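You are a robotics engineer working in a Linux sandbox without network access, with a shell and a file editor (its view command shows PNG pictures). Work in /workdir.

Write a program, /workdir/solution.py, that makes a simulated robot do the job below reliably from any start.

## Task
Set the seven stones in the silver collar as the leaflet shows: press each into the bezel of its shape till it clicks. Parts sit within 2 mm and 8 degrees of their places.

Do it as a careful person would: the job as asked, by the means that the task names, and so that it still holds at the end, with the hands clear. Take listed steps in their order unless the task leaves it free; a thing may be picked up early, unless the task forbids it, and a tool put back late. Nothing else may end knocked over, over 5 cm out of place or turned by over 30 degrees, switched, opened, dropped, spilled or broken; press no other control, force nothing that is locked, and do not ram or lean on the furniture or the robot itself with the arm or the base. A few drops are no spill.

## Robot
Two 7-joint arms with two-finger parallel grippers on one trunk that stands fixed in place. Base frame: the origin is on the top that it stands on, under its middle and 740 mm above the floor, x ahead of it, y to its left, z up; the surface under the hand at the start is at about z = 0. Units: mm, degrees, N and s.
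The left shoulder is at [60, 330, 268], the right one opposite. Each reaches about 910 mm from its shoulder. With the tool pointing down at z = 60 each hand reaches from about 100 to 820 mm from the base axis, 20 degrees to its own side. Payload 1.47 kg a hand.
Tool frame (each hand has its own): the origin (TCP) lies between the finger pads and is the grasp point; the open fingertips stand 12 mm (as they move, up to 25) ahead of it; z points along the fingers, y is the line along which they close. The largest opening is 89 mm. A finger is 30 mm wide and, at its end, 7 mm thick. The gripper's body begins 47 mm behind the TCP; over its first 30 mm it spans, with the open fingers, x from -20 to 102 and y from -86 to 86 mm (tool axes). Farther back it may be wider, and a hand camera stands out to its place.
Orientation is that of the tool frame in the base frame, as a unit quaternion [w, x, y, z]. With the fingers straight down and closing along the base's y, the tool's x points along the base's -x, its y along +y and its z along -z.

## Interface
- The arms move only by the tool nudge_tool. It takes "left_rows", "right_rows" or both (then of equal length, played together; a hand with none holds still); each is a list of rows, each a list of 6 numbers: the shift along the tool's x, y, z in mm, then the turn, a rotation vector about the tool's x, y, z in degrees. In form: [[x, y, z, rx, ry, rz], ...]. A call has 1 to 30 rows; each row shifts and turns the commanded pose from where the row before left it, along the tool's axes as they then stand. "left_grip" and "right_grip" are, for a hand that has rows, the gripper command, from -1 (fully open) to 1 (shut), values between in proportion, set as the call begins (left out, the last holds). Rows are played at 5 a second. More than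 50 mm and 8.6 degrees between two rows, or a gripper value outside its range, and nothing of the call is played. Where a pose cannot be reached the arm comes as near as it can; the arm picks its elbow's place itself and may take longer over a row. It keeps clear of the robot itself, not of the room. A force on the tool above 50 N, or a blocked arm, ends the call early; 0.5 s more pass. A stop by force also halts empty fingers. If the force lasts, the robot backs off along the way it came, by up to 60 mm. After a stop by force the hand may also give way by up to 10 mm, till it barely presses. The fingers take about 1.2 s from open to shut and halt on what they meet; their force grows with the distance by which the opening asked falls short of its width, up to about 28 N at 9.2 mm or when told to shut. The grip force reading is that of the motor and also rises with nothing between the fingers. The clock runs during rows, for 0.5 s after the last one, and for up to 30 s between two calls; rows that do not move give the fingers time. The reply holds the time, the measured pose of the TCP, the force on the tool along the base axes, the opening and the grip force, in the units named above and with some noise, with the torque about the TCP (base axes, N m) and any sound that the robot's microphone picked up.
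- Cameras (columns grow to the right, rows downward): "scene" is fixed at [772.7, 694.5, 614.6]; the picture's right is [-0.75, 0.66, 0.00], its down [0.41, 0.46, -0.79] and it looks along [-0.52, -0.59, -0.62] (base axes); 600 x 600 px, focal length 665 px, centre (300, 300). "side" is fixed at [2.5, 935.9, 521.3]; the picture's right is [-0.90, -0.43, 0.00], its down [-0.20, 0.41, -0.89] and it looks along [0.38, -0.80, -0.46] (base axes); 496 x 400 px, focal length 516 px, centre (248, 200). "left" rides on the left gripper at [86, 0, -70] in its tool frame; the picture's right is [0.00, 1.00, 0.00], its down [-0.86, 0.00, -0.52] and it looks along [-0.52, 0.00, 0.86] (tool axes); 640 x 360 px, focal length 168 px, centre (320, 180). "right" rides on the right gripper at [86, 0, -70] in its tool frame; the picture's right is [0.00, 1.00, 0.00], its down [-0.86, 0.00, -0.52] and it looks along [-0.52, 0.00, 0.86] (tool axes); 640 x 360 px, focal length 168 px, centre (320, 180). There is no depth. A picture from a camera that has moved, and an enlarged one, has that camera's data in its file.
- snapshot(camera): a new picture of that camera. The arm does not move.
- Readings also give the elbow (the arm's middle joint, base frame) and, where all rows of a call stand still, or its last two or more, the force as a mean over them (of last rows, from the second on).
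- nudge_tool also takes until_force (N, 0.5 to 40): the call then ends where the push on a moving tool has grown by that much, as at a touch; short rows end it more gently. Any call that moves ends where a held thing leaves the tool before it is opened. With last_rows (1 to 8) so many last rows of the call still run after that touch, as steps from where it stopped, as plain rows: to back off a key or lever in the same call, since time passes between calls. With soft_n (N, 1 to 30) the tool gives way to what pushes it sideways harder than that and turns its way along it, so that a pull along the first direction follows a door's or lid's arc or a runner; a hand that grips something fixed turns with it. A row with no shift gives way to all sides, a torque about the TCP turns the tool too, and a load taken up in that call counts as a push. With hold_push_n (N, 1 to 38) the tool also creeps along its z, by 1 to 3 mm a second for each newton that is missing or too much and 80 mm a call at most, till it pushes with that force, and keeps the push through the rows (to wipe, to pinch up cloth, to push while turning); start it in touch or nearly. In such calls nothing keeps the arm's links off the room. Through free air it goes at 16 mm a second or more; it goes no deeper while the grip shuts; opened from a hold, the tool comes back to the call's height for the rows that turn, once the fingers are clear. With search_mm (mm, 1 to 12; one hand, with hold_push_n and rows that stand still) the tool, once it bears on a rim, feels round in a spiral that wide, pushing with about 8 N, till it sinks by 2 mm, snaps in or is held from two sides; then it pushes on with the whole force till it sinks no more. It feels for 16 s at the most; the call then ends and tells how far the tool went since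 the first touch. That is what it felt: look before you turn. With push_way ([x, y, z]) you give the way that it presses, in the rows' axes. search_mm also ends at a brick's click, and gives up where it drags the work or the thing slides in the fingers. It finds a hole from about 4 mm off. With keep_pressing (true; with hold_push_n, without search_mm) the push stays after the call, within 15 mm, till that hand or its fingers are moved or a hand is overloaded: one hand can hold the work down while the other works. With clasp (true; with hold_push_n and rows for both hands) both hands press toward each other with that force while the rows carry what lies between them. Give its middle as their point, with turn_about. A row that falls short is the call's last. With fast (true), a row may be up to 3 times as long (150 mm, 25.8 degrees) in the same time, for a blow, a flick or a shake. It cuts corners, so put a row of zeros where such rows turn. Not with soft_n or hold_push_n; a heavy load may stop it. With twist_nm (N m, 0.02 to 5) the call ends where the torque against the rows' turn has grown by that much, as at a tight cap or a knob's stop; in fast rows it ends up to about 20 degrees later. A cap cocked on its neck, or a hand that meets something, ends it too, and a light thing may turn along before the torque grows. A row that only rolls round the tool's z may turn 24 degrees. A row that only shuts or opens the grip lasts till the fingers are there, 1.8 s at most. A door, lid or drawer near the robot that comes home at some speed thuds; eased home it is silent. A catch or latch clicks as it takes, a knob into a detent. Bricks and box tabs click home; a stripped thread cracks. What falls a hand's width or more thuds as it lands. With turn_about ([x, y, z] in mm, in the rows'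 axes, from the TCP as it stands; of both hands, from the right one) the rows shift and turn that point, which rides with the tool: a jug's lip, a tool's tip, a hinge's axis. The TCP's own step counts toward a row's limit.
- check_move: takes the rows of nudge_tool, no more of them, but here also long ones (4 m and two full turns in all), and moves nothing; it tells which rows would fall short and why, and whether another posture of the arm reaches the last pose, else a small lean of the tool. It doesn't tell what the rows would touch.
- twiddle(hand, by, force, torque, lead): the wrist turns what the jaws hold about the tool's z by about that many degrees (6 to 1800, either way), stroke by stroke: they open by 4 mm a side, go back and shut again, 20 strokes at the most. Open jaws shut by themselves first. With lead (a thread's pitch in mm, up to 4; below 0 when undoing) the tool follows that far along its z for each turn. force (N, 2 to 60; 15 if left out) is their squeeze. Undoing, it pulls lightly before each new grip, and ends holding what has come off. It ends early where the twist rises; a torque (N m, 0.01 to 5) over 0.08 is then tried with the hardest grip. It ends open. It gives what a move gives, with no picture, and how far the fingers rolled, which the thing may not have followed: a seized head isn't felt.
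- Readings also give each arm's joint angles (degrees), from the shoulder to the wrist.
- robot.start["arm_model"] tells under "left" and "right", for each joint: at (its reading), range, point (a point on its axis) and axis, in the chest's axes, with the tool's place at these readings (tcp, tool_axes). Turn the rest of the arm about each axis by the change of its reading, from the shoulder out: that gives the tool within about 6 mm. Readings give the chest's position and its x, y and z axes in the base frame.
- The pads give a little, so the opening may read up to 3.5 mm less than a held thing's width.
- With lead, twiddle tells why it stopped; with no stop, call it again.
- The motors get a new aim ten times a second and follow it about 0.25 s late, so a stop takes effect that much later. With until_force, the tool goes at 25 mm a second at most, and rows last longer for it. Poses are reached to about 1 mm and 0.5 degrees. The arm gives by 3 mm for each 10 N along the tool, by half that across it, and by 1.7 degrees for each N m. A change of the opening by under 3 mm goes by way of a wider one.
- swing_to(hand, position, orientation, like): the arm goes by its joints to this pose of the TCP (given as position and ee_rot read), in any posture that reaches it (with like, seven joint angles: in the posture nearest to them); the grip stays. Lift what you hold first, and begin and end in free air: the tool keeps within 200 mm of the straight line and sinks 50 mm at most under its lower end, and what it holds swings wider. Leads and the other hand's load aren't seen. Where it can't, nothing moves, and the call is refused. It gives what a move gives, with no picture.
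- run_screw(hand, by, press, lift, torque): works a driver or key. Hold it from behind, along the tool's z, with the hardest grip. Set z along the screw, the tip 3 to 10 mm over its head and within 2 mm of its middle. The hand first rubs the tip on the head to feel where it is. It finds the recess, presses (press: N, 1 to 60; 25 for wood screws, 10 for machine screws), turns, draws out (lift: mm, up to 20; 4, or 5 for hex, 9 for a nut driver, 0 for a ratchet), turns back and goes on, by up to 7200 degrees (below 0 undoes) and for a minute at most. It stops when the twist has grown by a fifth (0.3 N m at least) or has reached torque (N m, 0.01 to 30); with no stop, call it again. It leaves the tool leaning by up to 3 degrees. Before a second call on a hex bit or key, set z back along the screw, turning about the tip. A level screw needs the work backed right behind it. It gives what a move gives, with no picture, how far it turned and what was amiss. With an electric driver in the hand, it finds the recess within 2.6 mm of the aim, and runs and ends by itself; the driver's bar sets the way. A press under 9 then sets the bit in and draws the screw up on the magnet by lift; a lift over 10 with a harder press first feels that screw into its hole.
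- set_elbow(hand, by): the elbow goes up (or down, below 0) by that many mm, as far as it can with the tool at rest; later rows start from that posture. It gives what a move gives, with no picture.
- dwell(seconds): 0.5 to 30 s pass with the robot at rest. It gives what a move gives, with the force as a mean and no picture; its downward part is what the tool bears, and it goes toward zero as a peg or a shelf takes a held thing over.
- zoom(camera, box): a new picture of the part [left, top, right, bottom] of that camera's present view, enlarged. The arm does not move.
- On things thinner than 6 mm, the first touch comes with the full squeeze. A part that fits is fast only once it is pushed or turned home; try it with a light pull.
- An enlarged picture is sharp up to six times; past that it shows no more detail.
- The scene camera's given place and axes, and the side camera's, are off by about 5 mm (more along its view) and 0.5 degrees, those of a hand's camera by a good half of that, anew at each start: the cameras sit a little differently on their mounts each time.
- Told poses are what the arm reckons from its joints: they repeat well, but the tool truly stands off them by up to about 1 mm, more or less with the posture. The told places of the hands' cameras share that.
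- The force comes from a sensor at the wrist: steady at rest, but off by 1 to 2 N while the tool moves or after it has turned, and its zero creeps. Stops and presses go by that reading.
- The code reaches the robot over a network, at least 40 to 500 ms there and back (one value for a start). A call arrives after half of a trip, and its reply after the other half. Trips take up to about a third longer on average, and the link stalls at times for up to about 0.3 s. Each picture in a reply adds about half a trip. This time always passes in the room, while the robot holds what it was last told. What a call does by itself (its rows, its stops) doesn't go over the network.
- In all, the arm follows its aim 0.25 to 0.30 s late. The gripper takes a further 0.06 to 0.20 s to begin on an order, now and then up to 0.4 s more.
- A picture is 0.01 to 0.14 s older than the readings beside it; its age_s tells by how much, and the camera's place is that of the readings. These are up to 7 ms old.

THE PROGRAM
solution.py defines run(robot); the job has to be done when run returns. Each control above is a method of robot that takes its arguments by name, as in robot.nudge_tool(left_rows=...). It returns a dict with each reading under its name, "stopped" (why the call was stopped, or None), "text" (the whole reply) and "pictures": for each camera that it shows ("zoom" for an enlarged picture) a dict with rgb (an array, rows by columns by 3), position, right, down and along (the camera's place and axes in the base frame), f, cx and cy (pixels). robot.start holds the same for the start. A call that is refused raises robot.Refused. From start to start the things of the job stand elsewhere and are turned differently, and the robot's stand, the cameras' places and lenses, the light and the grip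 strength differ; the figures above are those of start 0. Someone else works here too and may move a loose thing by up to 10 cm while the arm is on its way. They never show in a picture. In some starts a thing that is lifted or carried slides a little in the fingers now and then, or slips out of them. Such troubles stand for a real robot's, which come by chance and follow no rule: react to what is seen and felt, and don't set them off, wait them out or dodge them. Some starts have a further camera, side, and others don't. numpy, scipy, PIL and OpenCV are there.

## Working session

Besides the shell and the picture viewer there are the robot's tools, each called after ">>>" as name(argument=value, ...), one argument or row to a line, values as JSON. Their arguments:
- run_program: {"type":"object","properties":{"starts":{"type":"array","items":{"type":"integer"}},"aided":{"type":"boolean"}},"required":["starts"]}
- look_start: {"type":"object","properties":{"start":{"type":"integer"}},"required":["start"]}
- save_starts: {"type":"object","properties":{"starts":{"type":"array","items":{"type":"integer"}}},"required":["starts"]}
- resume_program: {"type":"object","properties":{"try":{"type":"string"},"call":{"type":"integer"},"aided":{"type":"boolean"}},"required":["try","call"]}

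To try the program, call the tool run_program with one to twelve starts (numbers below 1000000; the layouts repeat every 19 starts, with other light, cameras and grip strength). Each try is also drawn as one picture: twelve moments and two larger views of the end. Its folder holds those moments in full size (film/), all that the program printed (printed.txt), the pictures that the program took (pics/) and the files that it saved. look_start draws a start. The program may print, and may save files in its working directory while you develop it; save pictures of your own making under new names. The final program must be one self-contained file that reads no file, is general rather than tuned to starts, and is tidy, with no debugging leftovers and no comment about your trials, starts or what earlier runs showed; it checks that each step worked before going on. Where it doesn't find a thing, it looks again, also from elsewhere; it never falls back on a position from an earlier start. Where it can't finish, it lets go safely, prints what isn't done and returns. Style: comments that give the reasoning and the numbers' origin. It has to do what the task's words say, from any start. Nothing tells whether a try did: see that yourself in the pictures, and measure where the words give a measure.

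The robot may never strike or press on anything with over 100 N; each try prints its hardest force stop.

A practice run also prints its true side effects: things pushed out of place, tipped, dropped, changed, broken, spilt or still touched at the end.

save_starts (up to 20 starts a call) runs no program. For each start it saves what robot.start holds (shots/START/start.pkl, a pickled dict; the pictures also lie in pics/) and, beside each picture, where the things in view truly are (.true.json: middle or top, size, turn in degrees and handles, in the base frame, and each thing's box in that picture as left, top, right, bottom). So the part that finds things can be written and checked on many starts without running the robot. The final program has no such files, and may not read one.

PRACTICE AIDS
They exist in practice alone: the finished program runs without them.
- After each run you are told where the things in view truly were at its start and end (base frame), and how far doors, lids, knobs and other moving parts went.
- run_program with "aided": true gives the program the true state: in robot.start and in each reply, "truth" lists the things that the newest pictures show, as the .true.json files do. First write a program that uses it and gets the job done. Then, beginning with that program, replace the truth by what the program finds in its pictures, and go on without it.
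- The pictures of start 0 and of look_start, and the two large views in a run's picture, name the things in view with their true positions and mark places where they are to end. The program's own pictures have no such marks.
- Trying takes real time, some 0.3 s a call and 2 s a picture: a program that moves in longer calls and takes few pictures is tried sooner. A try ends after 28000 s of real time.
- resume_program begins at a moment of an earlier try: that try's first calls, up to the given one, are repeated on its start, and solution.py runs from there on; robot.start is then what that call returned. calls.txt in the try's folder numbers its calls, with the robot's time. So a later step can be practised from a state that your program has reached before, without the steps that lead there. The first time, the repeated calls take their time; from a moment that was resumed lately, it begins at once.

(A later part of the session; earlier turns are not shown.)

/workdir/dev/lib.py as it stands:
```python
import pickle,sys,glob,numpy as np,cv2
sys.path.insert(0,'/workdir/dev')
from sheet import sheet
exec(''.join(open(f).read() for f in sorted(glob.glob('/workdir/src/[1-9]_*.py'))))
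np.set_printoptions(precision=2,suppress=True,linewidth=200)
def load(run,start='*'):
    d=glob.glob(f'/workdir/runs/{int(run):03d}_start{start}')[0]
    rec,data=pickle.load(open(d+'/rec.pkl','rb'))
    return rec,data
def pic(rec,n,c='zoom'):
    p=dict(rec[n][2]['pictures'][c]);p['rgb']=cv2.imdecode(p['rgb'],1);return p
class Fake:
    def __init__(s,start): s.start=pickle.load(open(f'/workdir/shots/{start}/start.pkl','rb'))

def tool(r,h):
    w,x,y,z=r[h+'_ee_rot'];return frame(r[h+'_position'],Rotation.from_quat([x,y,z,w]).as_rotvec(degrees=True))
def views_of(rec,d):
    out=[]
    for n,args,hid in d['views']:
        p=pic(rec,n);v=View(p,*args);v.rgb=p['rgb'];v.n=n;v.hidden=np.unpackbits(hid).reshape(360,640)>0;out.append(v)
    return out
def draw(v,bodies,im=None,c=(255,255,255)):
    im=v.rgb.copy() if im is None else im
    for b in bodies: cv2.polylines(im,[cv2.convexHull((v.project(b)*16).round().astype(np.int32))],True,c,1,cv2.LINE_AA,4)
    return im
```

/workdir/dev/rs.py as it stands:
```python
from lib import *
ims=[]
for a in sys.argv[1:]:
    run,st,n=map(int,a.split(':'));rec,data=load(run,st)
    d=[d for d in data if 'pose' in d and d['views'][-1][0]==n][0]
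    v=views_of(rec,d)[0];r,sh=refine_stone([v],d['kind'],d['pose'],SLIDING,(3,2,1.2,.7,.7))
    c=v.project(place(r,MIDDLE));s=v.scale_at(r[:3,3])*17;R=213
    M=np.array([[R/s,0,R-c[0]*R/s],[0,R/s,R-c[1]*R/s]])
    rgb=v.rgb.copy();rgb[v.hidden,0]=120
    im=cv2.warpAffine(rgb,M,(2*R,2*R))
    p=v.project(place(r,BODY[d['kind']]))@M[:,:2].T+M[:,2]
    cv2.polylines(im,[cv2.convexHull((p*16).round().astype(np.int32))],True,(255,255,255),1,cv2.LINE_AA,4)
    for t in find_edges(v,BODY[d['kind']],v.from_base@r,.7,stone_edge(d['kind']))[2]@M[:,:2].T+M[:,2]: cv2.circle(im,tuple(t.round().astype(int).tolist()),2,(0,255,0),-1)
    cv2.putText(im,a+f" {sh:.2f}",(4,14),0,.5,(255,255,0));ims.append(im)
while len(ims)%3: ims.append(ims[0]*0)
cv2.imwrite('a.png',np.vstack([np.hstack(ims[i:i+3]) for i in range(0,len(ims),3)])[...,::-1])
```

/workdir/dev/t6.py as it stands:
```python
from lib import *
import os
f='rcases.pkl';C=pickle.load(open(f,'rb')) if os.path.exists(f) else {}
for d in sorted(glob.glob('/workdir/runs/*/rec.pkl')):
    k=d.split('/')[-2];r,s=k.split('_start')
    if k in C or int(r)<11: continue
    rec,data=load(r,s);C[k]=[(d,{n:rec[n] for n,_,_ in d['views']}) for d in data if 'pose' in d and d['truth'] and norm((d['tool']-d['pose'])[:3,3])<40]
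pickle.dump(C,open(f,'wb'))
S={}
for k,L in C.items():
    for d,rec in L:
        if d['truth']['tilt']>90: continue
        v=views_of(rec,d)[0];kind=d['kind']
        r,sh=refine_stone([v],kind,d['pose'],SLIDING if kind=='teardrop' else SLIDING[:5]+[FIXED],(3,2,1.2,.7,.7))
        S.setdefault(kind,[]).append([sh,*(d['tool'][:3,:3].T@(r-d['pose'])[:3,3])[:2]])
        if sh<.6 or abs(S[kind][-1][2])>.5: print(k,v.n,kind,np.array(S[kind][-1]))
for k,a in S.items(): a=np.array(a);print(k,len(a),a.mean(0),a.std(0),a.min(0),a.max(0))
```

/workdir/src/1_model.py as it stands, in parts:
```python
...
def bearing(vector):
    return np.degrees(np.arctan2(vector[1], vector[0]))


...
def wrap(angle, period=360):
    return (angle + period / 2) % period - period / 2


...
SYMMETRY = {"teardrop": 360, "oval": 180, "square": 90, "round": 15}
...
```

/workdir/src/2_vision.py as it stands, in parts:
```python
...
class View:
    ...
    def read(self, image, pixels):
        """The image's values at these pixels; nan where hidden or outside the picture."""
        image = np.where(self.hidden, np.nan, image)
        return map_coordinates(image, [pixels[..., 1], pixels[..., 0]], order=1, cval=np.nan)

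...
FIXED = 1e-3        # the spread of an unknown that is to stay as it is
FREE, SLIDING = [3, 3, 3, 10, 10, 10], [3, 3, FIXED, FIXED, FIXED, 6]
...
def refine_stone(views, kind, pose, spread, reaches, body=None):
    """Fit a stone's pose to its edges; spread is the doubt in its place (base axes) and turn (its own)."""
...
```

```bash
cd /workdir/dev; python3 - <<'EOF'
s=open('t6.py').read()
s=s[:s.index('S={}')]+'''S={}
for k,L in C.items():
    o={'l':[],'r':[]}
    for d,rec in L:
        if d['truth']['tilt']>90: continue
        v=views_of(rec,d)[0];kind=d['kind'];v.hidden[:]=False
        r,sh=refine_stone([v],kind,d['pose'],SLIDING if kind=='teardrop' else SLIDING[:5]+[FIXED],(3,2,1.2,.7,.7))
        e=(d['tool'][:3,:3].T@(r-d['pose'])[:3,3])
        S.setdefault(kind,[]).append([sh,*e[:2]])
        o[rec[v.n][1]['camera'][0]].append(f'{kind[0]}{e[1]:+.1f}'+(f'({v.n}:{sh:.2f})' if sh<.55 else ''))
    print(k,' '.join(o['l']),'|',' '.join(o['r']))
for k,a in S.items(): a=np.array(a);print(k,len(a),a.mean(0),a.std(0),a.min(0),a.max(0))
'''
open('t6.py','w').write(s)
EOF
timeout 500 python3 t6.py; sed -i "s/v=views_of(rec,d)\[0\];r,sh=refine_stone(\[v\],d\['kind'\],d\['pose'\],SLIDING,/v=views_of(rec,d)[0];v.hidden[:]=False;r,sh=refine_stone([v],d['kind'],d['pose'],SLIDING if d['kind']=='teardrop' else SLIDING[:5]+[FIXED],/" rs.py; python3 rs.py 13:7:230 11:2:193 13:3:204 17:13:349 19:15:1335 13:3:68
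```

```text
011_start1 o+1.2(131:0.45) s+0.7 r+0.7(320:0.47) r-0.8 | t+0.1 o+0.7 s+0.7(267:0.53)
011_start17  | 
011_start2 o+0.8(162:0.49) s+0.3 r+0.0 r+0.5 | t+0.3 o+1.1 s+1.0
011_start8 t+0.4 o-0.0 s+0.4 r+0.6 r+0.3 | o+1.0 s+0.5
012_start10 o-0.0(119:0.50) s-0.1 r-0.0 r+0.2 | t+0.2 o-0.2 s+0.0(219:0.55)
012_start14 o+0.8 s-0.5 r+0.4 r-0.3 | t+0.1 o+0.1 s+0.1
012_start17 t+0.7 o+1.0 s+0.6 r-0.0(310:0.47) | o-0.0 s-0.2 r-0.8
013_start11 o+0.7(94:0.53) s-0.2 s-0.1 r+0.6 r+0.1(247:0.53) | t+0.5(63:0.45) o+0.8
013_start3 o+0.8 s+0.6 r+0.6 r+0.9 | t+1.0 o+1.0 s+1.5(204:0.50)
013_start4 s+0.1 r+0.3 r+0.0 | t+0.4 o+0.1 o+0.3 s+0.7
013_start5  | 
013_start7 o+0.4 s-0.1 r+0.1(287:0.52) r-0.1 | t-0.4 o+1.0 s+0.5 s+0.9
013_start9 o+0.4 s-0.0 r+0.6 r-0.0(324:0.47) | t-0.6 o+0.1 s-0.1
014_start5  | 
015_start5  | 
016_start5 o-0.2 s-0.1 r-1.0 r-0.5 | t-0.6 o+0.3 s-0.4
017_start12 t+0.2 | o+1.1
017_start13 t-0.4 o+0.3 s+0.4 r+0.6 r+0.5 | o+1.7(349:0.55) s+0.8
019_start15 t-0.2 o+0.1 r+0.4 r+0.9(1335:0.53) | o+1.1 s+0.3 s+0.6
019_start16  | 
020_start16 o+0.5 s-0.4 r+0.2 r+0.2 | t+0.4 o-0.1 s+0.5
020_start18 o+0.7 s-0.0 r+0.4(549:0.55) r+0.7 | t+0.4 o+0.8 s+1.3(411:0.53)
teardrop 17 [0.69 0.18 0.14] [0.1  0.83 0.44] [ 0.45 -0.92 -0.65] [0.84 2.79 0.97]
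oval 33 [0.63 0.04 0.55] [0.08 0.45 0.47] [ 0.45 -0.98 -0.24] [0.81 0.91 1.67]
square 33 [0.69 0.05 0.31] [0.11 0.35 0.48] [ 0.5  -0.46 -0.46] [0.97 0.87 1.49]
round 32 [ 0.63 -0.1   0.2 ] [0.08 0.4  0.46] [ 0.47 -0.83 -0.96] [0.77 0.61 0.91]
```

View /workdir/dev/a.png

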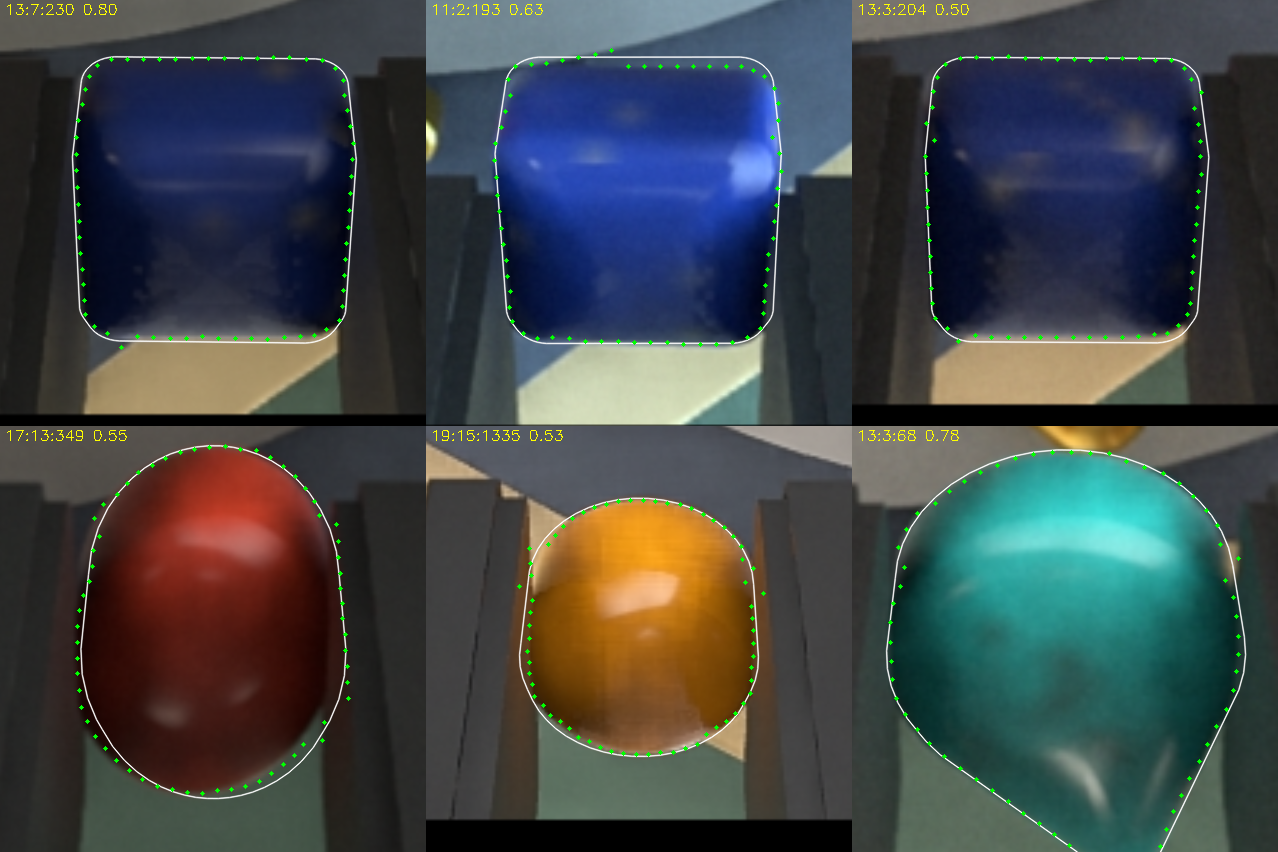

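```bash
cd /workdir/dev; python3 - <<'EOF'
s=open('t6.py').read()
s=s[:s.index('S={}')]+'''S={}
for k,L in C.items():
    for d,rec in L:
        if d['truth']['tilt']>90: continue
        kind=d['kind'];t=d['truth'];row=[]
        for mask in (1,0):
            v=views_of(rec,d)[0]
            if not mask: v.hidden[:]=False
            for turn in (FIXED,6):
                r,sh=refine_stone([v],kind,d['pose'],SLIDING[:5]+[turn],(3,2,1.2,.7,.7))
                row+=[sh,wrap(bearing(r[:,0])-t['yaw']-(45 if kind=='square' else 90),SYMMETRY[kind])]
        S.setdefault(kind,[]).append(row)
        if kind!='round' and abs(np.array(row[1::2])).max()>3: print(k,v.n,kind,np.array(row))
for k,a in S.items(): a=np.array(a);print(k,len(a),a.mean(0),a.std(0))
'''
open('t7.py','w').write(s)
EOF
timeout 500 python3 t7.py
```

```text
011_start1 131 oval [ 0.57 -1.3   0.74  4.    0.45 -1.3   0.63 -7.1 ]
011_start1 162 oval [ 0.83  0.71  0.84  0.21  0.63  0.71  0.75 -6.08]
011_start1 214 square [ 0.68 -0.25  0.59  4.26  0.69 -0.25  0.72 -0.97]
011_start2 162 oval [ 0.6  -1.17  0.78  3.49  0.49 -1.17  0.58 -8.99]
011_start2 193 square [ 0.35 -0.33  0.62 -3.84  0.63 -0.33  0.63 -3.44]
011_start8 164 oval [ 0.81 -0.71  0.81  1.36  0.69 -0.71  0.56 -5.39]
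012_start10 119 oval [ 0.68 -0.1   0.74 -2.86  0.5  -0.1   0.74 -5.92]
012_start10 150 oval [ 0.88 -1.2   0.78 -4.55  0.64 -1.2   0.64 -6.  ]
012_start14 154 oval [ 0.8  -0.16  0.78 -4.17  0.67 -0.16  0.66 -5.9 ]
012_start14 209 oval [ 0.93  0.09  0.77  2.85  0.67  0.09  0.63 -3.46]
012_start17 113 oval [ 0.78 -0.49  0.78  0.55  0.59 -0.49  0.72 -6.71]
013_start11 94 oval [ 0.65  8.57  0.8  -3.6   0.53  8.57  0.7  -4.29]
013_start11 127 oval [ 0.7  -0.31  0.74  1.14  0.61 -0.31  0.75 -9.17]
013_start3 123 oval [ 0.87  0.97  0.78  3.28  0.7   0.97  0.64 -5.71]
013_start3 154 oval [ 0.84  0.36  0.84  0.96  0.64  0.36  0.63 -4.66]
013_start3 204 square [ 0.45 -0.18  0.59 -4.11  0.5  -0.18  0.53 -0.08]
013_start4 175 oval [ 0.84  0.35  0.9  -3.44  0.69  0.35  0.69  0.3 ]
013_start4 204 oval [ 0.58 -0.49  0.78 -3.55  0.59 -0.49  0.75 -5.6 ]
013_start7 112 oval [ 0.78 -0.98  0.78 -0.1   0.63 -0.98  0.64 -5.96]
013_start7 144 oval [ 0.78 -0.39  0.84 -2.75  0.81 -0.39  0.63 -3.47]
013_start7 230 square [ 0.68 -0.54  0.64 -4.86  0.8  -0.54  0.56  1.08]
013_start9 110 oval [ 0.71  1.35  0.78 -5.27  0.64  1.35  0.69 -5.75]
013_start9 181 oval [ 0.68  0.81  0.74  3.17  0.66  0.81  0.74 -6.35]
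017_start12 742 oval [ 0.74 -0.19  0.8  -7.53  0.59 -0.19  0.66 -7.96]
017_start13 228 oval [ 0.81 -0.12  0.81  1.64  0.72 -0.12  0.56 -4.25]
017_start13 349 oval [ 0.61  6.53  0.83 -6.    0.55  6.53  0.67 -4.95]
019_start15 363 oval [ 0.8  -0.63  0.78  0.62  0.61 -0.63  0.58 -5.01]
020_start16 258 oval [ 0.78 -1.03  0.78 -3.36  0.66 -1.03  0.64 -3.93]
020_start16 364 oval [ 0.58 -0.28  0.74 -6.35  0.56 -0.28  0.69 -9.44]
020_start18 330 oval [ 0.97  1.14  0.87  3.84  0.75  1.14  0.66 -0.45]
teardrop 17 [ 0.8   0.21  0.81  0.21  0.67  0.21  0.69 -0.04] [0.12 0.63 0.07 1.25 0.09 0.63 0.1  1.35]
oval 33 [ 0.77  0.2   0.8  -0.69  0.63  0.2   0.66 -4.43] [0.13 2.04 0.06 3.29 0.08 2.04 0.06 2.94]
square 33 [ 0.78 -0.06  0.81 -0.21  0.69 -0.06  0.7   0.23] [0.19 0.47 0.16 1.73 0.11 0.47 0.12 1.04]
round 32 [0.71 0.4  0.71 0.4  0.63 0.4  0.63 0.4 ] [0.11 4.49 0.11 4.49 0.08 4.49 0.08 4.49]
```

```bash
cd /workdir && wc -l src/* && cat src/1_model.py src/2_vision.py
```

```text
  198 src/1_model.py
  355 src/2_vision.py
  445 src/3_arm.py
  187 src/4_grasp.py
  356 src/5_job.py
   96 src/hooks.py
 1637 total
"""Set the seven stones in the silver collar, in the leaflet's order.

Both hands look over the table from above and calibrate their cameras on the
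collar. Then each stone is measured from close by, gripped high on its wall,
lined up with its bezel by sight and pressed in till it clicks. A stone that
cannot be gripped that way where it lies is first laid on the flat disc in the
middle of the board. Units: mm, degrees, N. A pose is a 4 x 4 matrix.
"""
from contextlib import suppress
from dataclasses import dataclass, replace
from functools import lru_cache
from itertools import islice, product

import cv2
import numpy as np
from numpy.linalg import inv, norm
from scipy.ndimage import gaussian_filter1d, map_coordinates
from scipy.spatial.transform import Rotation


class Setback(Exception):
    """A step did not work out; the job looks again and tries anew."""


# ---------------------------------------------------------------- geometry

def frame(shift=(0, 0, 0), turn=(0, 0, 0)):
    pose = np.eye(4)
    pose[:3, :3] = cv2.Rodrigues(np.radians(np.asarray(turn, float)))[0]
    pose[:3, 3] = shift
    return pose


def level(x, y, z, yaw):
    return frame((x, y, z), (0, 0, yaw))


def raised(pose, height):
    return frame((0, 0, height)) @ pose


def withdrawn(tool, height):
    """A tool's pose, drawn back along its fingers till it is that much higher."""
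    return tool @ frame((0, 0, height / tool[2, 2]))


def place(pose, points):
    return np.asarray(points, float) @ pose[:3, :3].T + pose[:3, 3]


def step_between(a, b):
    """The shift and turn that lead from pose a to pose b, in a's axes."""
    step = inv(a) @ b
    return np.r_[step[:3, 3], Rotation.from_matrix(step[:3, :3]).as_rotvec(degrees=True)]


def turn_onto(a, b):
    """The shortest turn that takes direction a to direction b."""
    axis = np.cross(a, b)
    return axis / max(norm(axis), 1e-9) * np.degrees(np.arctan2(norm(axis), np.dot(a, b)))


def bearing(vector):
    return np.degrees(np.arctan2(vector[1], vector[0]))


def heading(angle):
    angle = np.radians(angle)
    return np.stack([np.cos(angle), np.sin(angle)], -1)


def wrap(angle, period=360):
    return (angle + period / 2) % period - period / 2


def tilt_of(pose):
    return np.degrees(np.arccos(np.clip(pose[2, 2], -1, 1)))


def at_height(outline, z):
    return np.c_[outline, np.full(len(outline), float(z))]


def lattice(*axes):
    return np.stack(np.meshgrid(*axes, indexing="ij"), -1).reshape(-1, len(axes)).astype(float)


def solve(misfit, x, spread, rounds=5):
    """Gauss-Newton with Cauchy weights; spread is how far each unknown may stray from 0."""
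    prior = np.diag(1 / np.square(spread, dtype=float))
    for _ in range(rounds):
        r = misfit(x)
        slope = np.stack([(misfit(x + d) - r) / 1e-3 for d in 1e-3 * np.eye(len(x))], 1)
        weighted = slope.T / (1 + r * r)
        x = x - np.linalg.solve(weighted @ slope + prior, weighted @ r + prior @ x)
    return x


# ---------------------------------------------------------------- the parts
# All sizes are the parts' own, measured in close pictures and by touch.

NORMALS = heading(np.arange(3.75, 360, 7.5))
WALL, TOP = 8.5, 12.6       # a stone is an upright wall with a low dome on it
MIDDLE = np.array([0, 0, 6.0])
RIM, RIM_WIDTH = 3.5, 1.8   # a bezel's height, and how much wider it is than its stone
SYMMETRY = {"teardrop": 360, "oval": 180, "square": 90, "round": 15}


def outline_of(kind):
    """For each of NORMALS, the stone's outermost point that way."""
    if kind == "round":
        return 9 * NORMALS
    if kind == "oval":
        return NORMALS * [14 ** 2, 10 ** 2] / norm(NORMALS * [14, 10], axis=1)[:, None]
    if kind == "square":    # 20.7 wide, with rounded corners
        return 7.5 * np.sign(NORMALS) + 2.85 * NORMALS
    belly, point = 13.5 * NORMALS, 3 * NORMALS - [20.5, 0]
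    return np.where(((point - belly) * NORMALS).sum(1, keepdims=True) > 0, point, belly)


def body_of(outline):
    dome = [at_height(outline * c, WALL + (TOP - WALL) * s) for c, s in heading(np.arange(0, 90, 20))]
    return np.vstack([at_height(outline, 0)] + dome)


OUTLINE = {kind: outline_of(kind) for kind in SYMMETRY}
BODY = {kind: body_of(OUTLINE[kind]) for kind in SYMMETRY}


class Seat:
    """A bezel: the pose of its stone and its own outer wall, in the collar's frame."""

    def __init__(self, kind, x, y, yaw=0):
        self.kind, self.pose = kind, level(x, y, 0, yaw)
        outer = OUTLINE[kind] + RIM_WIDTH * NORMALS
        self.wall = place(self.pose, np.vstack([at_height(outer, 0), at_height(outer, RIM)]))
        self.stone = place(self.pose, BODY[kind])


# The collar's frame lies on the floor of the teardrop's bezel, with x toward the
# neck opening. The seats are listed in the order of the leaflet's steps.
SEATS = [Seat("teardrop", 0, 0),
         Seat("oval", 8.8, 40.9), Seat("oval", 8.8, -40.9),
         Seat("square", 36.7, 66.9, 45), Seat("square", 36.7, -66.9, 45),
         Seat("round", 68.5, 76.2), Seat("round", 68.5, -76.2)]
FLOOR, BOARD_TOP, DISC_TOP, MAT_TOP = 24.0, 21.6, 27.2, 5.0     # heights over the table
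BOARD = lattice([-48, 185], [-127, 127])
PLATE = NORMALS * [89, 95.5] + [58, 0]
DISC_MIDDLE, DISC_RADIUS = np.array([88.0, 0]), 60
PINS = [3.5 * NORMALS + [-1.5, side * 77] for side in (1, -1)]

# The leaflet's frame lies in the middle of its foot, with x toward its back.
LEAFLET_HALF, LEAFLET_DEPTH, LEAFLET_TOP, LEAFLET_RUN = 210, 193, 265, 153
LEAFLET = np.array([(x, y, z) for y in (-LEAFLET_HALF, LEAFLET_HALF)
                    for x, z in ((0, 0), (LEAFLET_DEPTH, 0), (LEAFLET_RUN, LEAFLET_TOP))], float)

# ---------------------------------------------------------------- the hand

OPEN, RELEASE = 88.9, 5             # the widest opening, and by how much the fingers open to let go
DOWN = frame(turn=(180, 0, 0))      # fingers down, camera toward +x
# The gripper's body and its camera, in the tool's frame.
HOUSING = np.vstack([lattice([-38, 0, 38], [-30, 0, 30], [-150, -100, -55]),
                     lattice([-20, 20], [-60, 60], [-150, -100, -55]),
                     lattice([65, 88, 110], [-24, 0, 24], [-110, -85, -60])])


def tip_length(opening):
    """How far the fingertips stand ahead of the TCP: they swing on links 55 long."""
    return np.sqrt(55 ** 2 - (opening / 2 - 9) ** 2) - 29.7


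@lru_cache(None)
def finger_points(shut, opened, margin=0):
    """Points on all that the two fingers sweep between two openings, in the tool's frame."""
    tip, wide = tip_length(shut), 15 + margin
    # A finger is 30 wide with rounded corners, 7 thick at its end and thicker from 18 up.
    edge = [(x, 0) for x in np.linspace(4 - wide, wide - 4, 9)]
    edge += [(side * (wide - cut), up) for side in (1, -1) for cut, up in ((1.2, 1.2), (0, 4), (0, 10))]
    end = [(x, y, tip - up) for x, up in edge for y in np.linspace(shut / 2, opened / 2 + 7 + margin, 5)]
    root = [(x, opened / 2 + out + margin, tip - up)
            for x in (-wide, 0, wide) for out, up in ((14, 18), (25, 38), (42, 68))]
    one = np.array(end + root)
    return np.vstack([one, one * [1, -1, 1]])


def hand_points(*openings):
    return np.vstack([finger_points(opening, opening) for opening in openings] + [HOUSING])


def finger_blocks(opening):
    """Convex blocks that cover the fingers in the hand's own picture."""
    tip, half = tip_length(opening), opening / 2
    blocks = [lattice([-16, 16], [half - 1.2, half + 8], [-50, tip + .5]),
              lattice([-16, 16], [half, half + 15], [-50, tip - 14]),
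              lattice([-18, 18], [half, half + 45], [-50, tip - 34])]
    return [block * [1, side, 1] for block in blocks for side in (1, -1)]


# ---------------------------------------------------------------- pictures
# A pixel's tint is (log red/green, log blue/green, log green), less that of the
# green table in the same camera. That takes out the camera's and the light's cast.

TABLE, PAPER, WOOD, VELVET, SILVER = (0, 0), (.25, .02), (.33, -.17), (.12, .24), (.22, .08)
STONE_TINT = {      # each limit lies about halfway between the stone and its nearest background
    "teardrop": lambda red, blue: (red < -.16) & (blue > -.12) & (blue < .36),
    "oval": lambda red, blue: (red > .55) & (blue > -.1 - .3 * red),
    "square": lambda red, blue: (blue > .43) & (red < .35),
    "round": lambda red, blue: (red > .36) & (blue < -.36) & (blue < -.1 - .4 * red),
}


class View:
    """A picture, its camera, and a mask of what is known to stand in the way."""

    def __init__(self, picture, table_tint=0, mount=np.eye(4)):
        told = np.eye(4)
        told[:3] = np.stack([picture[key] for key in ("right", "down", "along", "position")], 1)
        self.pose = told @ mount
        self.from_base = inv(self.pose)
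        self.f, self.centre = picture["f"], np.array([picture["cx"], picture["cy"]]) - .5
        smooth = cv2.GaussianBlur(np.asarray(picture["rgb"], np.float32), (0, 0), .7)
        red, green, blue = np.log(smooth + 6).transpose(2, 0, 1)    # + 6 calms the grain in the dark
        self.tint = np.dstack([red - green, blue - green, green]) - np.float32(table_tint)
        self.hidden = np.zeros(red.shape, bool)

    def pixels(self, in_camera):
        return self.centre + self.f * in_camera[..., :2] / np.maximum(in_camera[..., 2:], 1)

    def project(self, points):
        return self.pixels(place(self.from_base, points))

    def scale_at(self, point):
        """Pixels per mm there."""
        return self.f / max(place(self.from_base, point)[2], 1)

    def rays(self, pixels):
        flat = (np.asarray(pixels, float) - self.centre) / self.f
        rays = flat @ self.pose[:3, :2].T + self.pose[:3, 2]
        return rays / norm(rays, axis=-1, keepdims=True)

    def cover(self, bodies):
        """The pixels that these convex bodies cover."""
        mask = np.zeros(self.hidden.shape, np.uint8)
        for body in bodies:
            points = place(self.from_base, body)
            front, back = points[points[:, 2] > 10], points[points[:, 2] <= 10, None]
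            if len(front):      # cut off what lies behind the lens
                cut = back + (front - back) * ((10 - back) / (front - back + 1e-9))[..., 2:]
                corners = self.pixels(np.vstack([front, *cut])).round().astype(np.int32)
                cv2.fillConvexPoly(mask, cv2.convexHull(corners), 1)
        return mask > 0

    def read(self, image, pixels):
        """The image's values at these pixels; nan where hidden or outside the picture."""
        image = np.where(self.hidden, np.nan, image)
        return map_coordinates(image, [pixels[..., 1], pixels[..., 0]], order=1, cval=np.nan)

    def shows(self, point):
        return bool(np.isfinite(self.read(self.tint[..., 2], self.project([point])))[0])

    def likeness(self, tint, tolerance=.09):
        return np.exp(-np.square(self.tint[..., :2] - tint).sum(-1) / tolerance ** 2)

    def stone_mask(self, kind):
        return STONE_TINT[kind](self.tint[..., 0], self.tint[..., 1]) & ~self.hidden


def best_match(views, patches, origin, xs, ys, yaws):
    """Search a level thing's pose about origin, coarse to fine. Returns it and its score.

    A patch is (points on the thing, the tint to be seen there, a weight).
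    """
    maps = [[view.likeness(tint) for view in views] for _, tint, _ in patches]
    axes = [np.asarray(axis, float) for axis in (xs, ys, yaws)]
    for _ in range(3):
        tried = lattice(*axes)
        poses = np.array([origin @ level(x, y, 0, yaw) for x, y, yaw in tried])
        score = 0
        for (points, _, weight), images in zip(patches, maps):
            moved = points @ poses[:, :3, :3].transpose(0, 2, 1) + poses[:, None, :3, 3]
            seen = np.hstack([view.read(image, view.project(moved)) for view, image in zip(views, images)])
            # What is mostly out of sight must not win by a few lucky points.
            score = score + weight * np.nansum(seen, 1) / np.maximum(np.isfinite(seen).sum(1), len(points))
        best = np.argmax(score)
        axes = [at + (axis[1] - axis[0]) * np.linspace(-1.5, 1.5, 9) for at, axis in zip(tried[best], axes)]
    return poses[best], score[best]


def find_board(views):
    """The collar's rough pose, from the pattern of velvet, wood and silver; or None."""
    grid = lattice(np.arange(60, 900, 5), np.arange(-700, 700, 5), [BOARD_TOP])
    velvet = np.fmax.reduce([view.read(view.likeness(VELVET), view.project(grid)) for view in views])
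    share = cv2.blur(np.nan_to_num(velvet).reshape(-1, 280), (40, 40)).ravel()
    cloth = lattice(np.arange(-34, 178, 14), np.arange(-98, 99, 14))
    silver = ((norm((cloth - PLATE.mean(0)) / np.ptp(PLATE, axis=0), axis=1) < .5)
              & (norm(cloth - DISC_MIDDLE, axis=1) > DISC_RADIUS) & (cloth[:, 0] < DISC_MIDDLE[0]))
    patches = [(at_height(cloth[silver], 0), SILVER, 1), (at_height(cloth[~silver], 0), VELVET, 1),
               (lattice(np.arange(-25, 170, 15), [-119, 119], [-4]), WOOD, 1)]
    found = []
    for _ in range(3):      # the room holds other bluish surfaces too
        x, y, _ = grid[np.argmax(share)]
        share[norm(grid[:, :2] - [x, y], axis=1) < 200] = 0
        middle = np.r_[BOARD.mean(0), 0]
        centred = [(points - middle, tint, weight) for points, tint, weight in patches]
        near = np.arange(-36, 37, 9)
        pose, score = best_match(views, centred, frame((x, y, FLOOR)), near, near, np.arange(0, 360, 6))
        found.append((score, pose @ frame(-middle)))
    score, pose = max(found, key=lambda item: item[0])
    return pose if score > 1.2 else None


def find_leaflet(views, collar):
    """The leaflet's pose behind the collar: paper inside its lower edges, none outside; or None."""
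    def border(inset):
        foot = [(inset, y) for y in np.linspace(-200, 200, 15)]
        sides = [(up, side * (LEAFLET_HALF - inset)) for side in (1, -1) for up in (15, 40, 65, 90)]
        slope = np.array([LEAFLET_RUN, 0, LEAFLET_TOP]) / np.hypot(LEAFLET_RUN, LEAFLET_TOP)
        return np.array([(slope * up if up > 0 else np.array([up, 0, 0])) + [0, y, 0] for up, y in foot + sides])

    patches = [(border(4), PAPER, 1), (border(-5), PAPER, -1), (border(18), TABLE, -1)]
    pose, score = best_match(views, patches, raised(collar, -FLOOR), np.arange(150, 381, 10),
                             np.arange(-260, 261, 13), np.arange(-28, 29, 4))
    return pose if score > .35 else None


def spot_stones(view, site):
    """All blobs of a stone's colour and size: (kind, middle, how telling the sighting is)."""
    known = [place(site.leaflet, LEAFLET)]     # it has stones printed on it
    known += [place(site.collar, np.vstack([seat.stone, seat.wall])) for seat in site.filled]
    free = ~view.cover(known)
    plain = np.maximum(view.likeness(TABLE, .13), view.likeness(PAPER, .13))
    eye, found = view.pose[:3, 3], []
    for kind, outline in OUTLINE.items():
        mask = (view.stone_mask(kind) & free).astype(np.uint8)
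        if kind == "round":     # the bezels have its colour, but are thin
            size = int(np.clip(5 * view.scale_at(site.collar[:3, 3]), 2, 25)) | 1
            thick = cv2.morphologyEx(mask, cv2.MORPH_OPEN, cv2.getStructuringElement(cv2.MORPH_ELLIPSE, (size, size)))
            mask = np.where(view.cover([site.board_block()]), thick, mask)
        _, _, stats, middles = cv2.connectedComponentsWithStats(mask)
        for count, middle in zip(stats[1:, cv2.CC_STAT_AREA], middles[1:]):
            ray = view.rays(middle)
            if count < 6 or ray[2] > -.25:
                continue
            point = eye + ray * (FLOOR + 7 - eye[2]) / ray[2]
            on_board = site.on_board(point, -3)
            if not on_board:
                point = eye + ray * (9 - eye[2]) / ray[2]
            elif kind == "round" and ray[2] > -.6:      # seen from so low, a bezel looks solid
                continue
            area = count / view.scale_at(point) ** 2 * (ray @ view.pose[:3, 2])
            size = area / cv2.contourArea(outline.astype(np.float32))
            around = view.read(plain, view.project(at_height(point[:2] + 30 * NORMALS, 2)))
            if .35 < size < 2.4 and site.in_reach(point) and (on_board or np.mean(around > .4) > .25):
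                found.append((kind, point, np.sqrt(count) * min(size, 1)))
    return found


# ---------------------------------------------------------------- fitting outlines

EDGE_NOISE = .15    # mm: about a pixel of an enlarged hand picture
FIXED = 1e-3        # the spread of an unknown that is to stay as it is
FREE, SLIDING = [3, 3, 3, 10, 10, 10], [3, 3, FIXED, FIXED, FIXED, 6]


def gold_edge(red, blue, _light):
    """Along lines that lead outward: where yellow ends."""
    return -gaussian_filter1d(np.clip(red - blue, 0, 1.1), 2, order=1)


def stone_edge(kind):
    def strength(red, blue, light):
        """Along lines that lead outward: sharp changes, with none of the stone's colour beyond.

        Colour alone won't do: the polished walls mirror what they stand on.
        """
        change = norm([gaussian_filter1d(c, 1.5, order=1) for c in (red, blue, .5 * light)], axis=0)
        own = STONE_TINT[kind](red, blue)
        beyond = np.cumsum(own[:, ::-1], 1)[:, ::-1]
        return change / (1 + np.square(beyond / 8))
    return strength


def find_edges(view, body, to_camera, reach, strength):
    """Points on a convex body's outline, their normals, and the edges found within reach of them."""
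    flat = view.pixels(place(to_camera, body))
    hull = cv2.convexHull(flat.astype(np.float32), returnPoints=False)[:, 0]
    hull = np.r_[hull, hull[0]]
    scale = view.f / max(place(to_camera, body.mean(0))[2], 30)
    sides = np.diff(flat[hull], axis=0)
    run = np.r_[0, np.cumsum(norm(sides, axis=1))]
    stops = np.linspace(0, run[-1], 64, endpoint=False)
    points = np.stack([np.interp(stops, run, axis) for axis in body[hull].T], 1)
    normals = sides[np.searchsorted(run, stops, "right") - 1, ::-1] * [1, -1]
    normals /= norm(normals, axis=1, keepdims=True)
    offsets = np.arange(-reach * scale - 1, reach * scale + 1.1, .5)
    lines = view.pixels(place(to_camera, points))[:, None] + offsets[:, None] * normals[:, None]
    tints = np.array([view.read(view.tint[..., c], lines) for c in range(3)])
    seen = np.isfinite(tints).all((0, 2))
    edges = strength(*np.nan_to_num(tints)) * np.exp(-.5 * np.square(offsets / offsets[0]))
    targets = lines[np.arange(len(lines)), edges.argmax(1)]
    # A line with no more than grain on it counts as a miss, far enough off to have no pull.
    faint = edges.max(1) < .008
    targets[faint] += 30 * scale * normals[faint]
    return points[seen], normals[seen] / scale, targets[seen]


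def fit_edges(views, bodies, to_cameras, spread, reaches, strength):
    """Fit the unknowns x of to_cameras(x), the bodies' pose in each view, to the edges seen.

    Returns x and the share of the visible outline that then lies on an edge; a view
    in which hardly any does pulls that down sharply (it is the geometric mean).
    """
    x = np.zeros(len(spread))
    for reach in reaches:
        found = [[np.concatenate(part) for part in zip(*(find_edges(view, body, pose, reach, strength)
                                                         for body in bodies))]
                 for view, pose in zip(views, to_cameras(x))]

        def misfit(x, found=found):
            return np.concatenate([((view.pixels(place(pose, points)) - targets) * normals).sum(1)
                                   for view, pose, (points, normals, targets) in zip(views, to_cameras(x), found)])

        if len(misfit(x)) < 12:
            return x, 0
        noise = max(EDGE_NOISE, reach / 5)
        x = solve(lambda x: misfit(x) / noise, x, spread)
    hits = np.split(abs(misfit(x)) < 2 * EDGE_NOISE, np.cumsum([len(points) for points, _, _ in found]))
    return x, np.exp(np.mean([np.log(part.mean() + 1e-3) for part in hits if len(part)]))


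def stone_blob(view, kind, near, site):
    """The convex outline of the stone that shows closest to that point, as rays; or None."""
    scale = view.scale_at(near)
    filled = view.cover(site.set_stones())
    mask = (view.stone_mask(kind) & ~filled).astype(np.uint8)
    # Closing mends highlights; opening removes the bezels and what they mirror.
    for operation, mm in ((cv2.MORPH_CLOSE, .6), (cv2.MORPH_OPEN, 5 if site.on_board(near, 0) else 1.5)):
        size = int(mm * scale) | 1
        mask = cv2.morphologyEx(mask, operation, cv2.getStructuringElement(cv2.MORPH_ELLIPSE, (size, size)))
    blobs = [blob[:, 0] for blob in cv2.findContours(mask, cv2.RETR_EXTERNAL, cv2.CHAIN_APPROX_NONE)[0]
             if cv2.contourArea(blob) > 90 * scale ** 2]
    if not blobs:
        return None
    blob = min(blobs, key=lambda blob: norm(blob.mean(0) - view.project(near)))
    return view.rays(cv2.convexHull(blob)[:, 0])


def rough_poses(views, blobs, kind):
    """The poses that best explain the blobs: one upright, one on its side, one upside down."""
    eyes = [view.pose[:3, 3] for view in views]
    sights = [(blob.min(0) + blob.max(0)) / norm(blob.min(0) + blob.max(0)) for blob in blobs]
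    across = [np.eye(3) - np.outer(sight, sight) for sight in sights]
    middle = np.linalg.solve(sum(across), sum(a @ eye for a, eye in zip(across, eyes)))
    cameras = [inv(frame(eye, turn_onto([0, 0, 1], sight))) for eye, sight in zip(eyes, sights)]

    def extents(points, eye):
        """How far the points' outline reaches along each of NORMALS, in mm at the stone."""
        return (points[:, :2] / points[:, 2:] @ NORMALS.T).max(0) * norm(middle - eye)

    seen = np.array([extents(blob @ camera[:3, :3].T, eye) for blob, camera, eye in zip(blobs, cameras, eyes)])
    body = BODY[kind] - MIDDLE

    def misfit(pose):
        gaps = np.array([extents(place(camera @ pose, body), eye) for camera, eye in zip(cameras, eyes)]) - seen
        shifts = gaps @ NORMALS * 2 / len(NORMALS)      # each view may be off as a whole
        return np.r_[(gaps - shifts @ NORMALS.T).ravel() / .4, 3 * shifts.ravel()]

    poses = []
    for tilts in ((0, 15, 30), (60, 90, 120), (155, 180)):
        tried = [frame(middle, np.r_[tilt * heading(way), 0]) @ level(0, 0, 0, spin) for tilt in tilts
                 for way in np.linspace(0, 360, 1 + int(18 * np.sin(np.radians(tilt))), endpoint=False)
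                 for spin in range(0, SYMMETRY[kind], 15)]
        start = min(tried, key=lambda pose: np.log1p(np.square(misfit(pose) / 2)).sum())
        x = solve(lambda x: misfit(start @ frame(x[:3], x[3:])), np.zeros(6), [5, 5, 5, 15, 15, 15])
        poses.append(start @ frame(x[:3], x[3:]) @ frame(-MIDDLE))
    return poses


def refine_stone(views, kind, pose, spread, reaches, body=None):
    """Fit a stone's pose to its edges; spread is the doubt in its place (base axes) and turn (its own)."""
    def moved(x):
        return frame(x[:3]) @ pose @ frame(MIDDLE, x[3:6]) @ frame(-MIDDLE)

    def to_cameras(x):      # the arm's own error differs a little from view to view
        return [view.from_base @ frame(slack) @ moved(x) for view, slack in zip(views, x[6:].reshape(-1, 3))]

    slack = [.08 if len(views) > 1 else FIXED] * 3 * len(views)
    spread = [*spread[:5], FIXED if kind == "round" else spread[5], *slack]
    x, share = fit_edges(views, [BODY[kind] if body is None else body], to_cameras, spread, reaches, stone_edge(kind))
    return moved(x), share


def recheck_stone(view, kind, pose, may_turn=True):
    """Correct a stone's place and heading from one picture; None if it isn't about there."""
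    pose, share = refine_stone([view], kind, pose, SLIDING if may_turn else SLIDING[:5] + [FIXED], (3, 2, 1.2, .7, .7))
    return pose if share > .45 else None


def recheck_collar(view, collar, seat):
    """Correct the collar's pose from the bezels around this one; None if they aren't about there."""
    def moved(x):
        return collar @ seat.pose @ level(x[0], x[1], 0, x[2]) @ inv(seat.pose)

    fits = [fit_edges([view], [other.wall for other in SEATS], lambda x: [view.from_base @ moved(x)],
                      [5, 5, 3], reaches + (1.5, .8, .8), gold_edge) for reaches in ((2.5,), (8, 6, 4, 2.5))]
    x, share = max(fits, key=lambda fit: fit[1])
    return moved(x) if share > .45 else None


def measure_stone(views, kind, near, site, least_share):
    """The full pose of the stone seen near that point from two sides; None if too little of its outline fits."""
    blobs = [stone_blob(view, kind, near, site) for view in views]
    if any(blob is None for blob in blobs):
        return None
    sight = np.mean([view.pose[:3, 3] for view in views], 0) - near
    fits = []

    def lowered(pose, height):      # along the line of sight: distance is what pictures tell worst
        return frame(-height * sight / sight[2]) @ pose

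    def consider(pose, spread=FREE, bonus=0, shown=None):
        """Fit and score a guess. Stones mostly lie flat, tilt only on something, and are seldom overturned."""
        pose, share = refine_stone(views, kind, pose, spread, (3, 2, 1.2, .7, .7), shown)
        body = place(pose, BODY[kind])
        foot = body[:, 2].min() - site.height_over_ground(body)
        if tilt_of(pose) > 45:
            bonus = -.12
        elif spread is FREE and site.ground_around(body).max() < foot + 1.5:
            bonus = -.15
        fits.append((share + bonus - .08 * max(site.misfit_to_ground(body) - 1, 0), share, pose))
        return pose

    upright, on_side, overturned = rough_poses(views, blobs, kind)
    grounds = np.unique(site.ground_around(place(upright, BODY[kind])))
    upright = consider(upright)
    flat = level(*place(upright, MIDDLE) - MIDDLE, bearing(upright[:, 0]))
    flats = [consider(lowered(flat, flat[2, 3] - ground), SLIDING, .08)
             for ground in grounds if abs(flat[2, 3] - ground) < 8]
    # With base and dome swapped a stone has nearly the same outline, so each is tried both ways.
    swap = frame((0, 0, 10.5), (180, 0, 0))
    for pose in (*flats, upright, consider(on_side), consider(overturned)):
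        consider(pose @ swap)
    for seat in site.free_seats(kind):
        if norm(place(site.collar @ seat.pose, MIDDLE) - near) < 14:
            # In its bezel a stone's foot is hidden; a round one merges with the gold.
            shown = (np.vstack([BODY[kind], place(inv(seat.pose), seat.wall)]) if kind == "round"
                     else np.maximum(BODY[kind], [-np.inf, -np.inf, RIM]))
            consider(site.collar @ seat.pose, SLIDING, .2, shown)
    _, share, pose = max(fits, key=lambda fit: fit[0])
    global FITS; FITS = fits #DBG
    return lowered(pose, site.height_over_ground(place(pose, BODY[kind]))) if share > least_share else None
```

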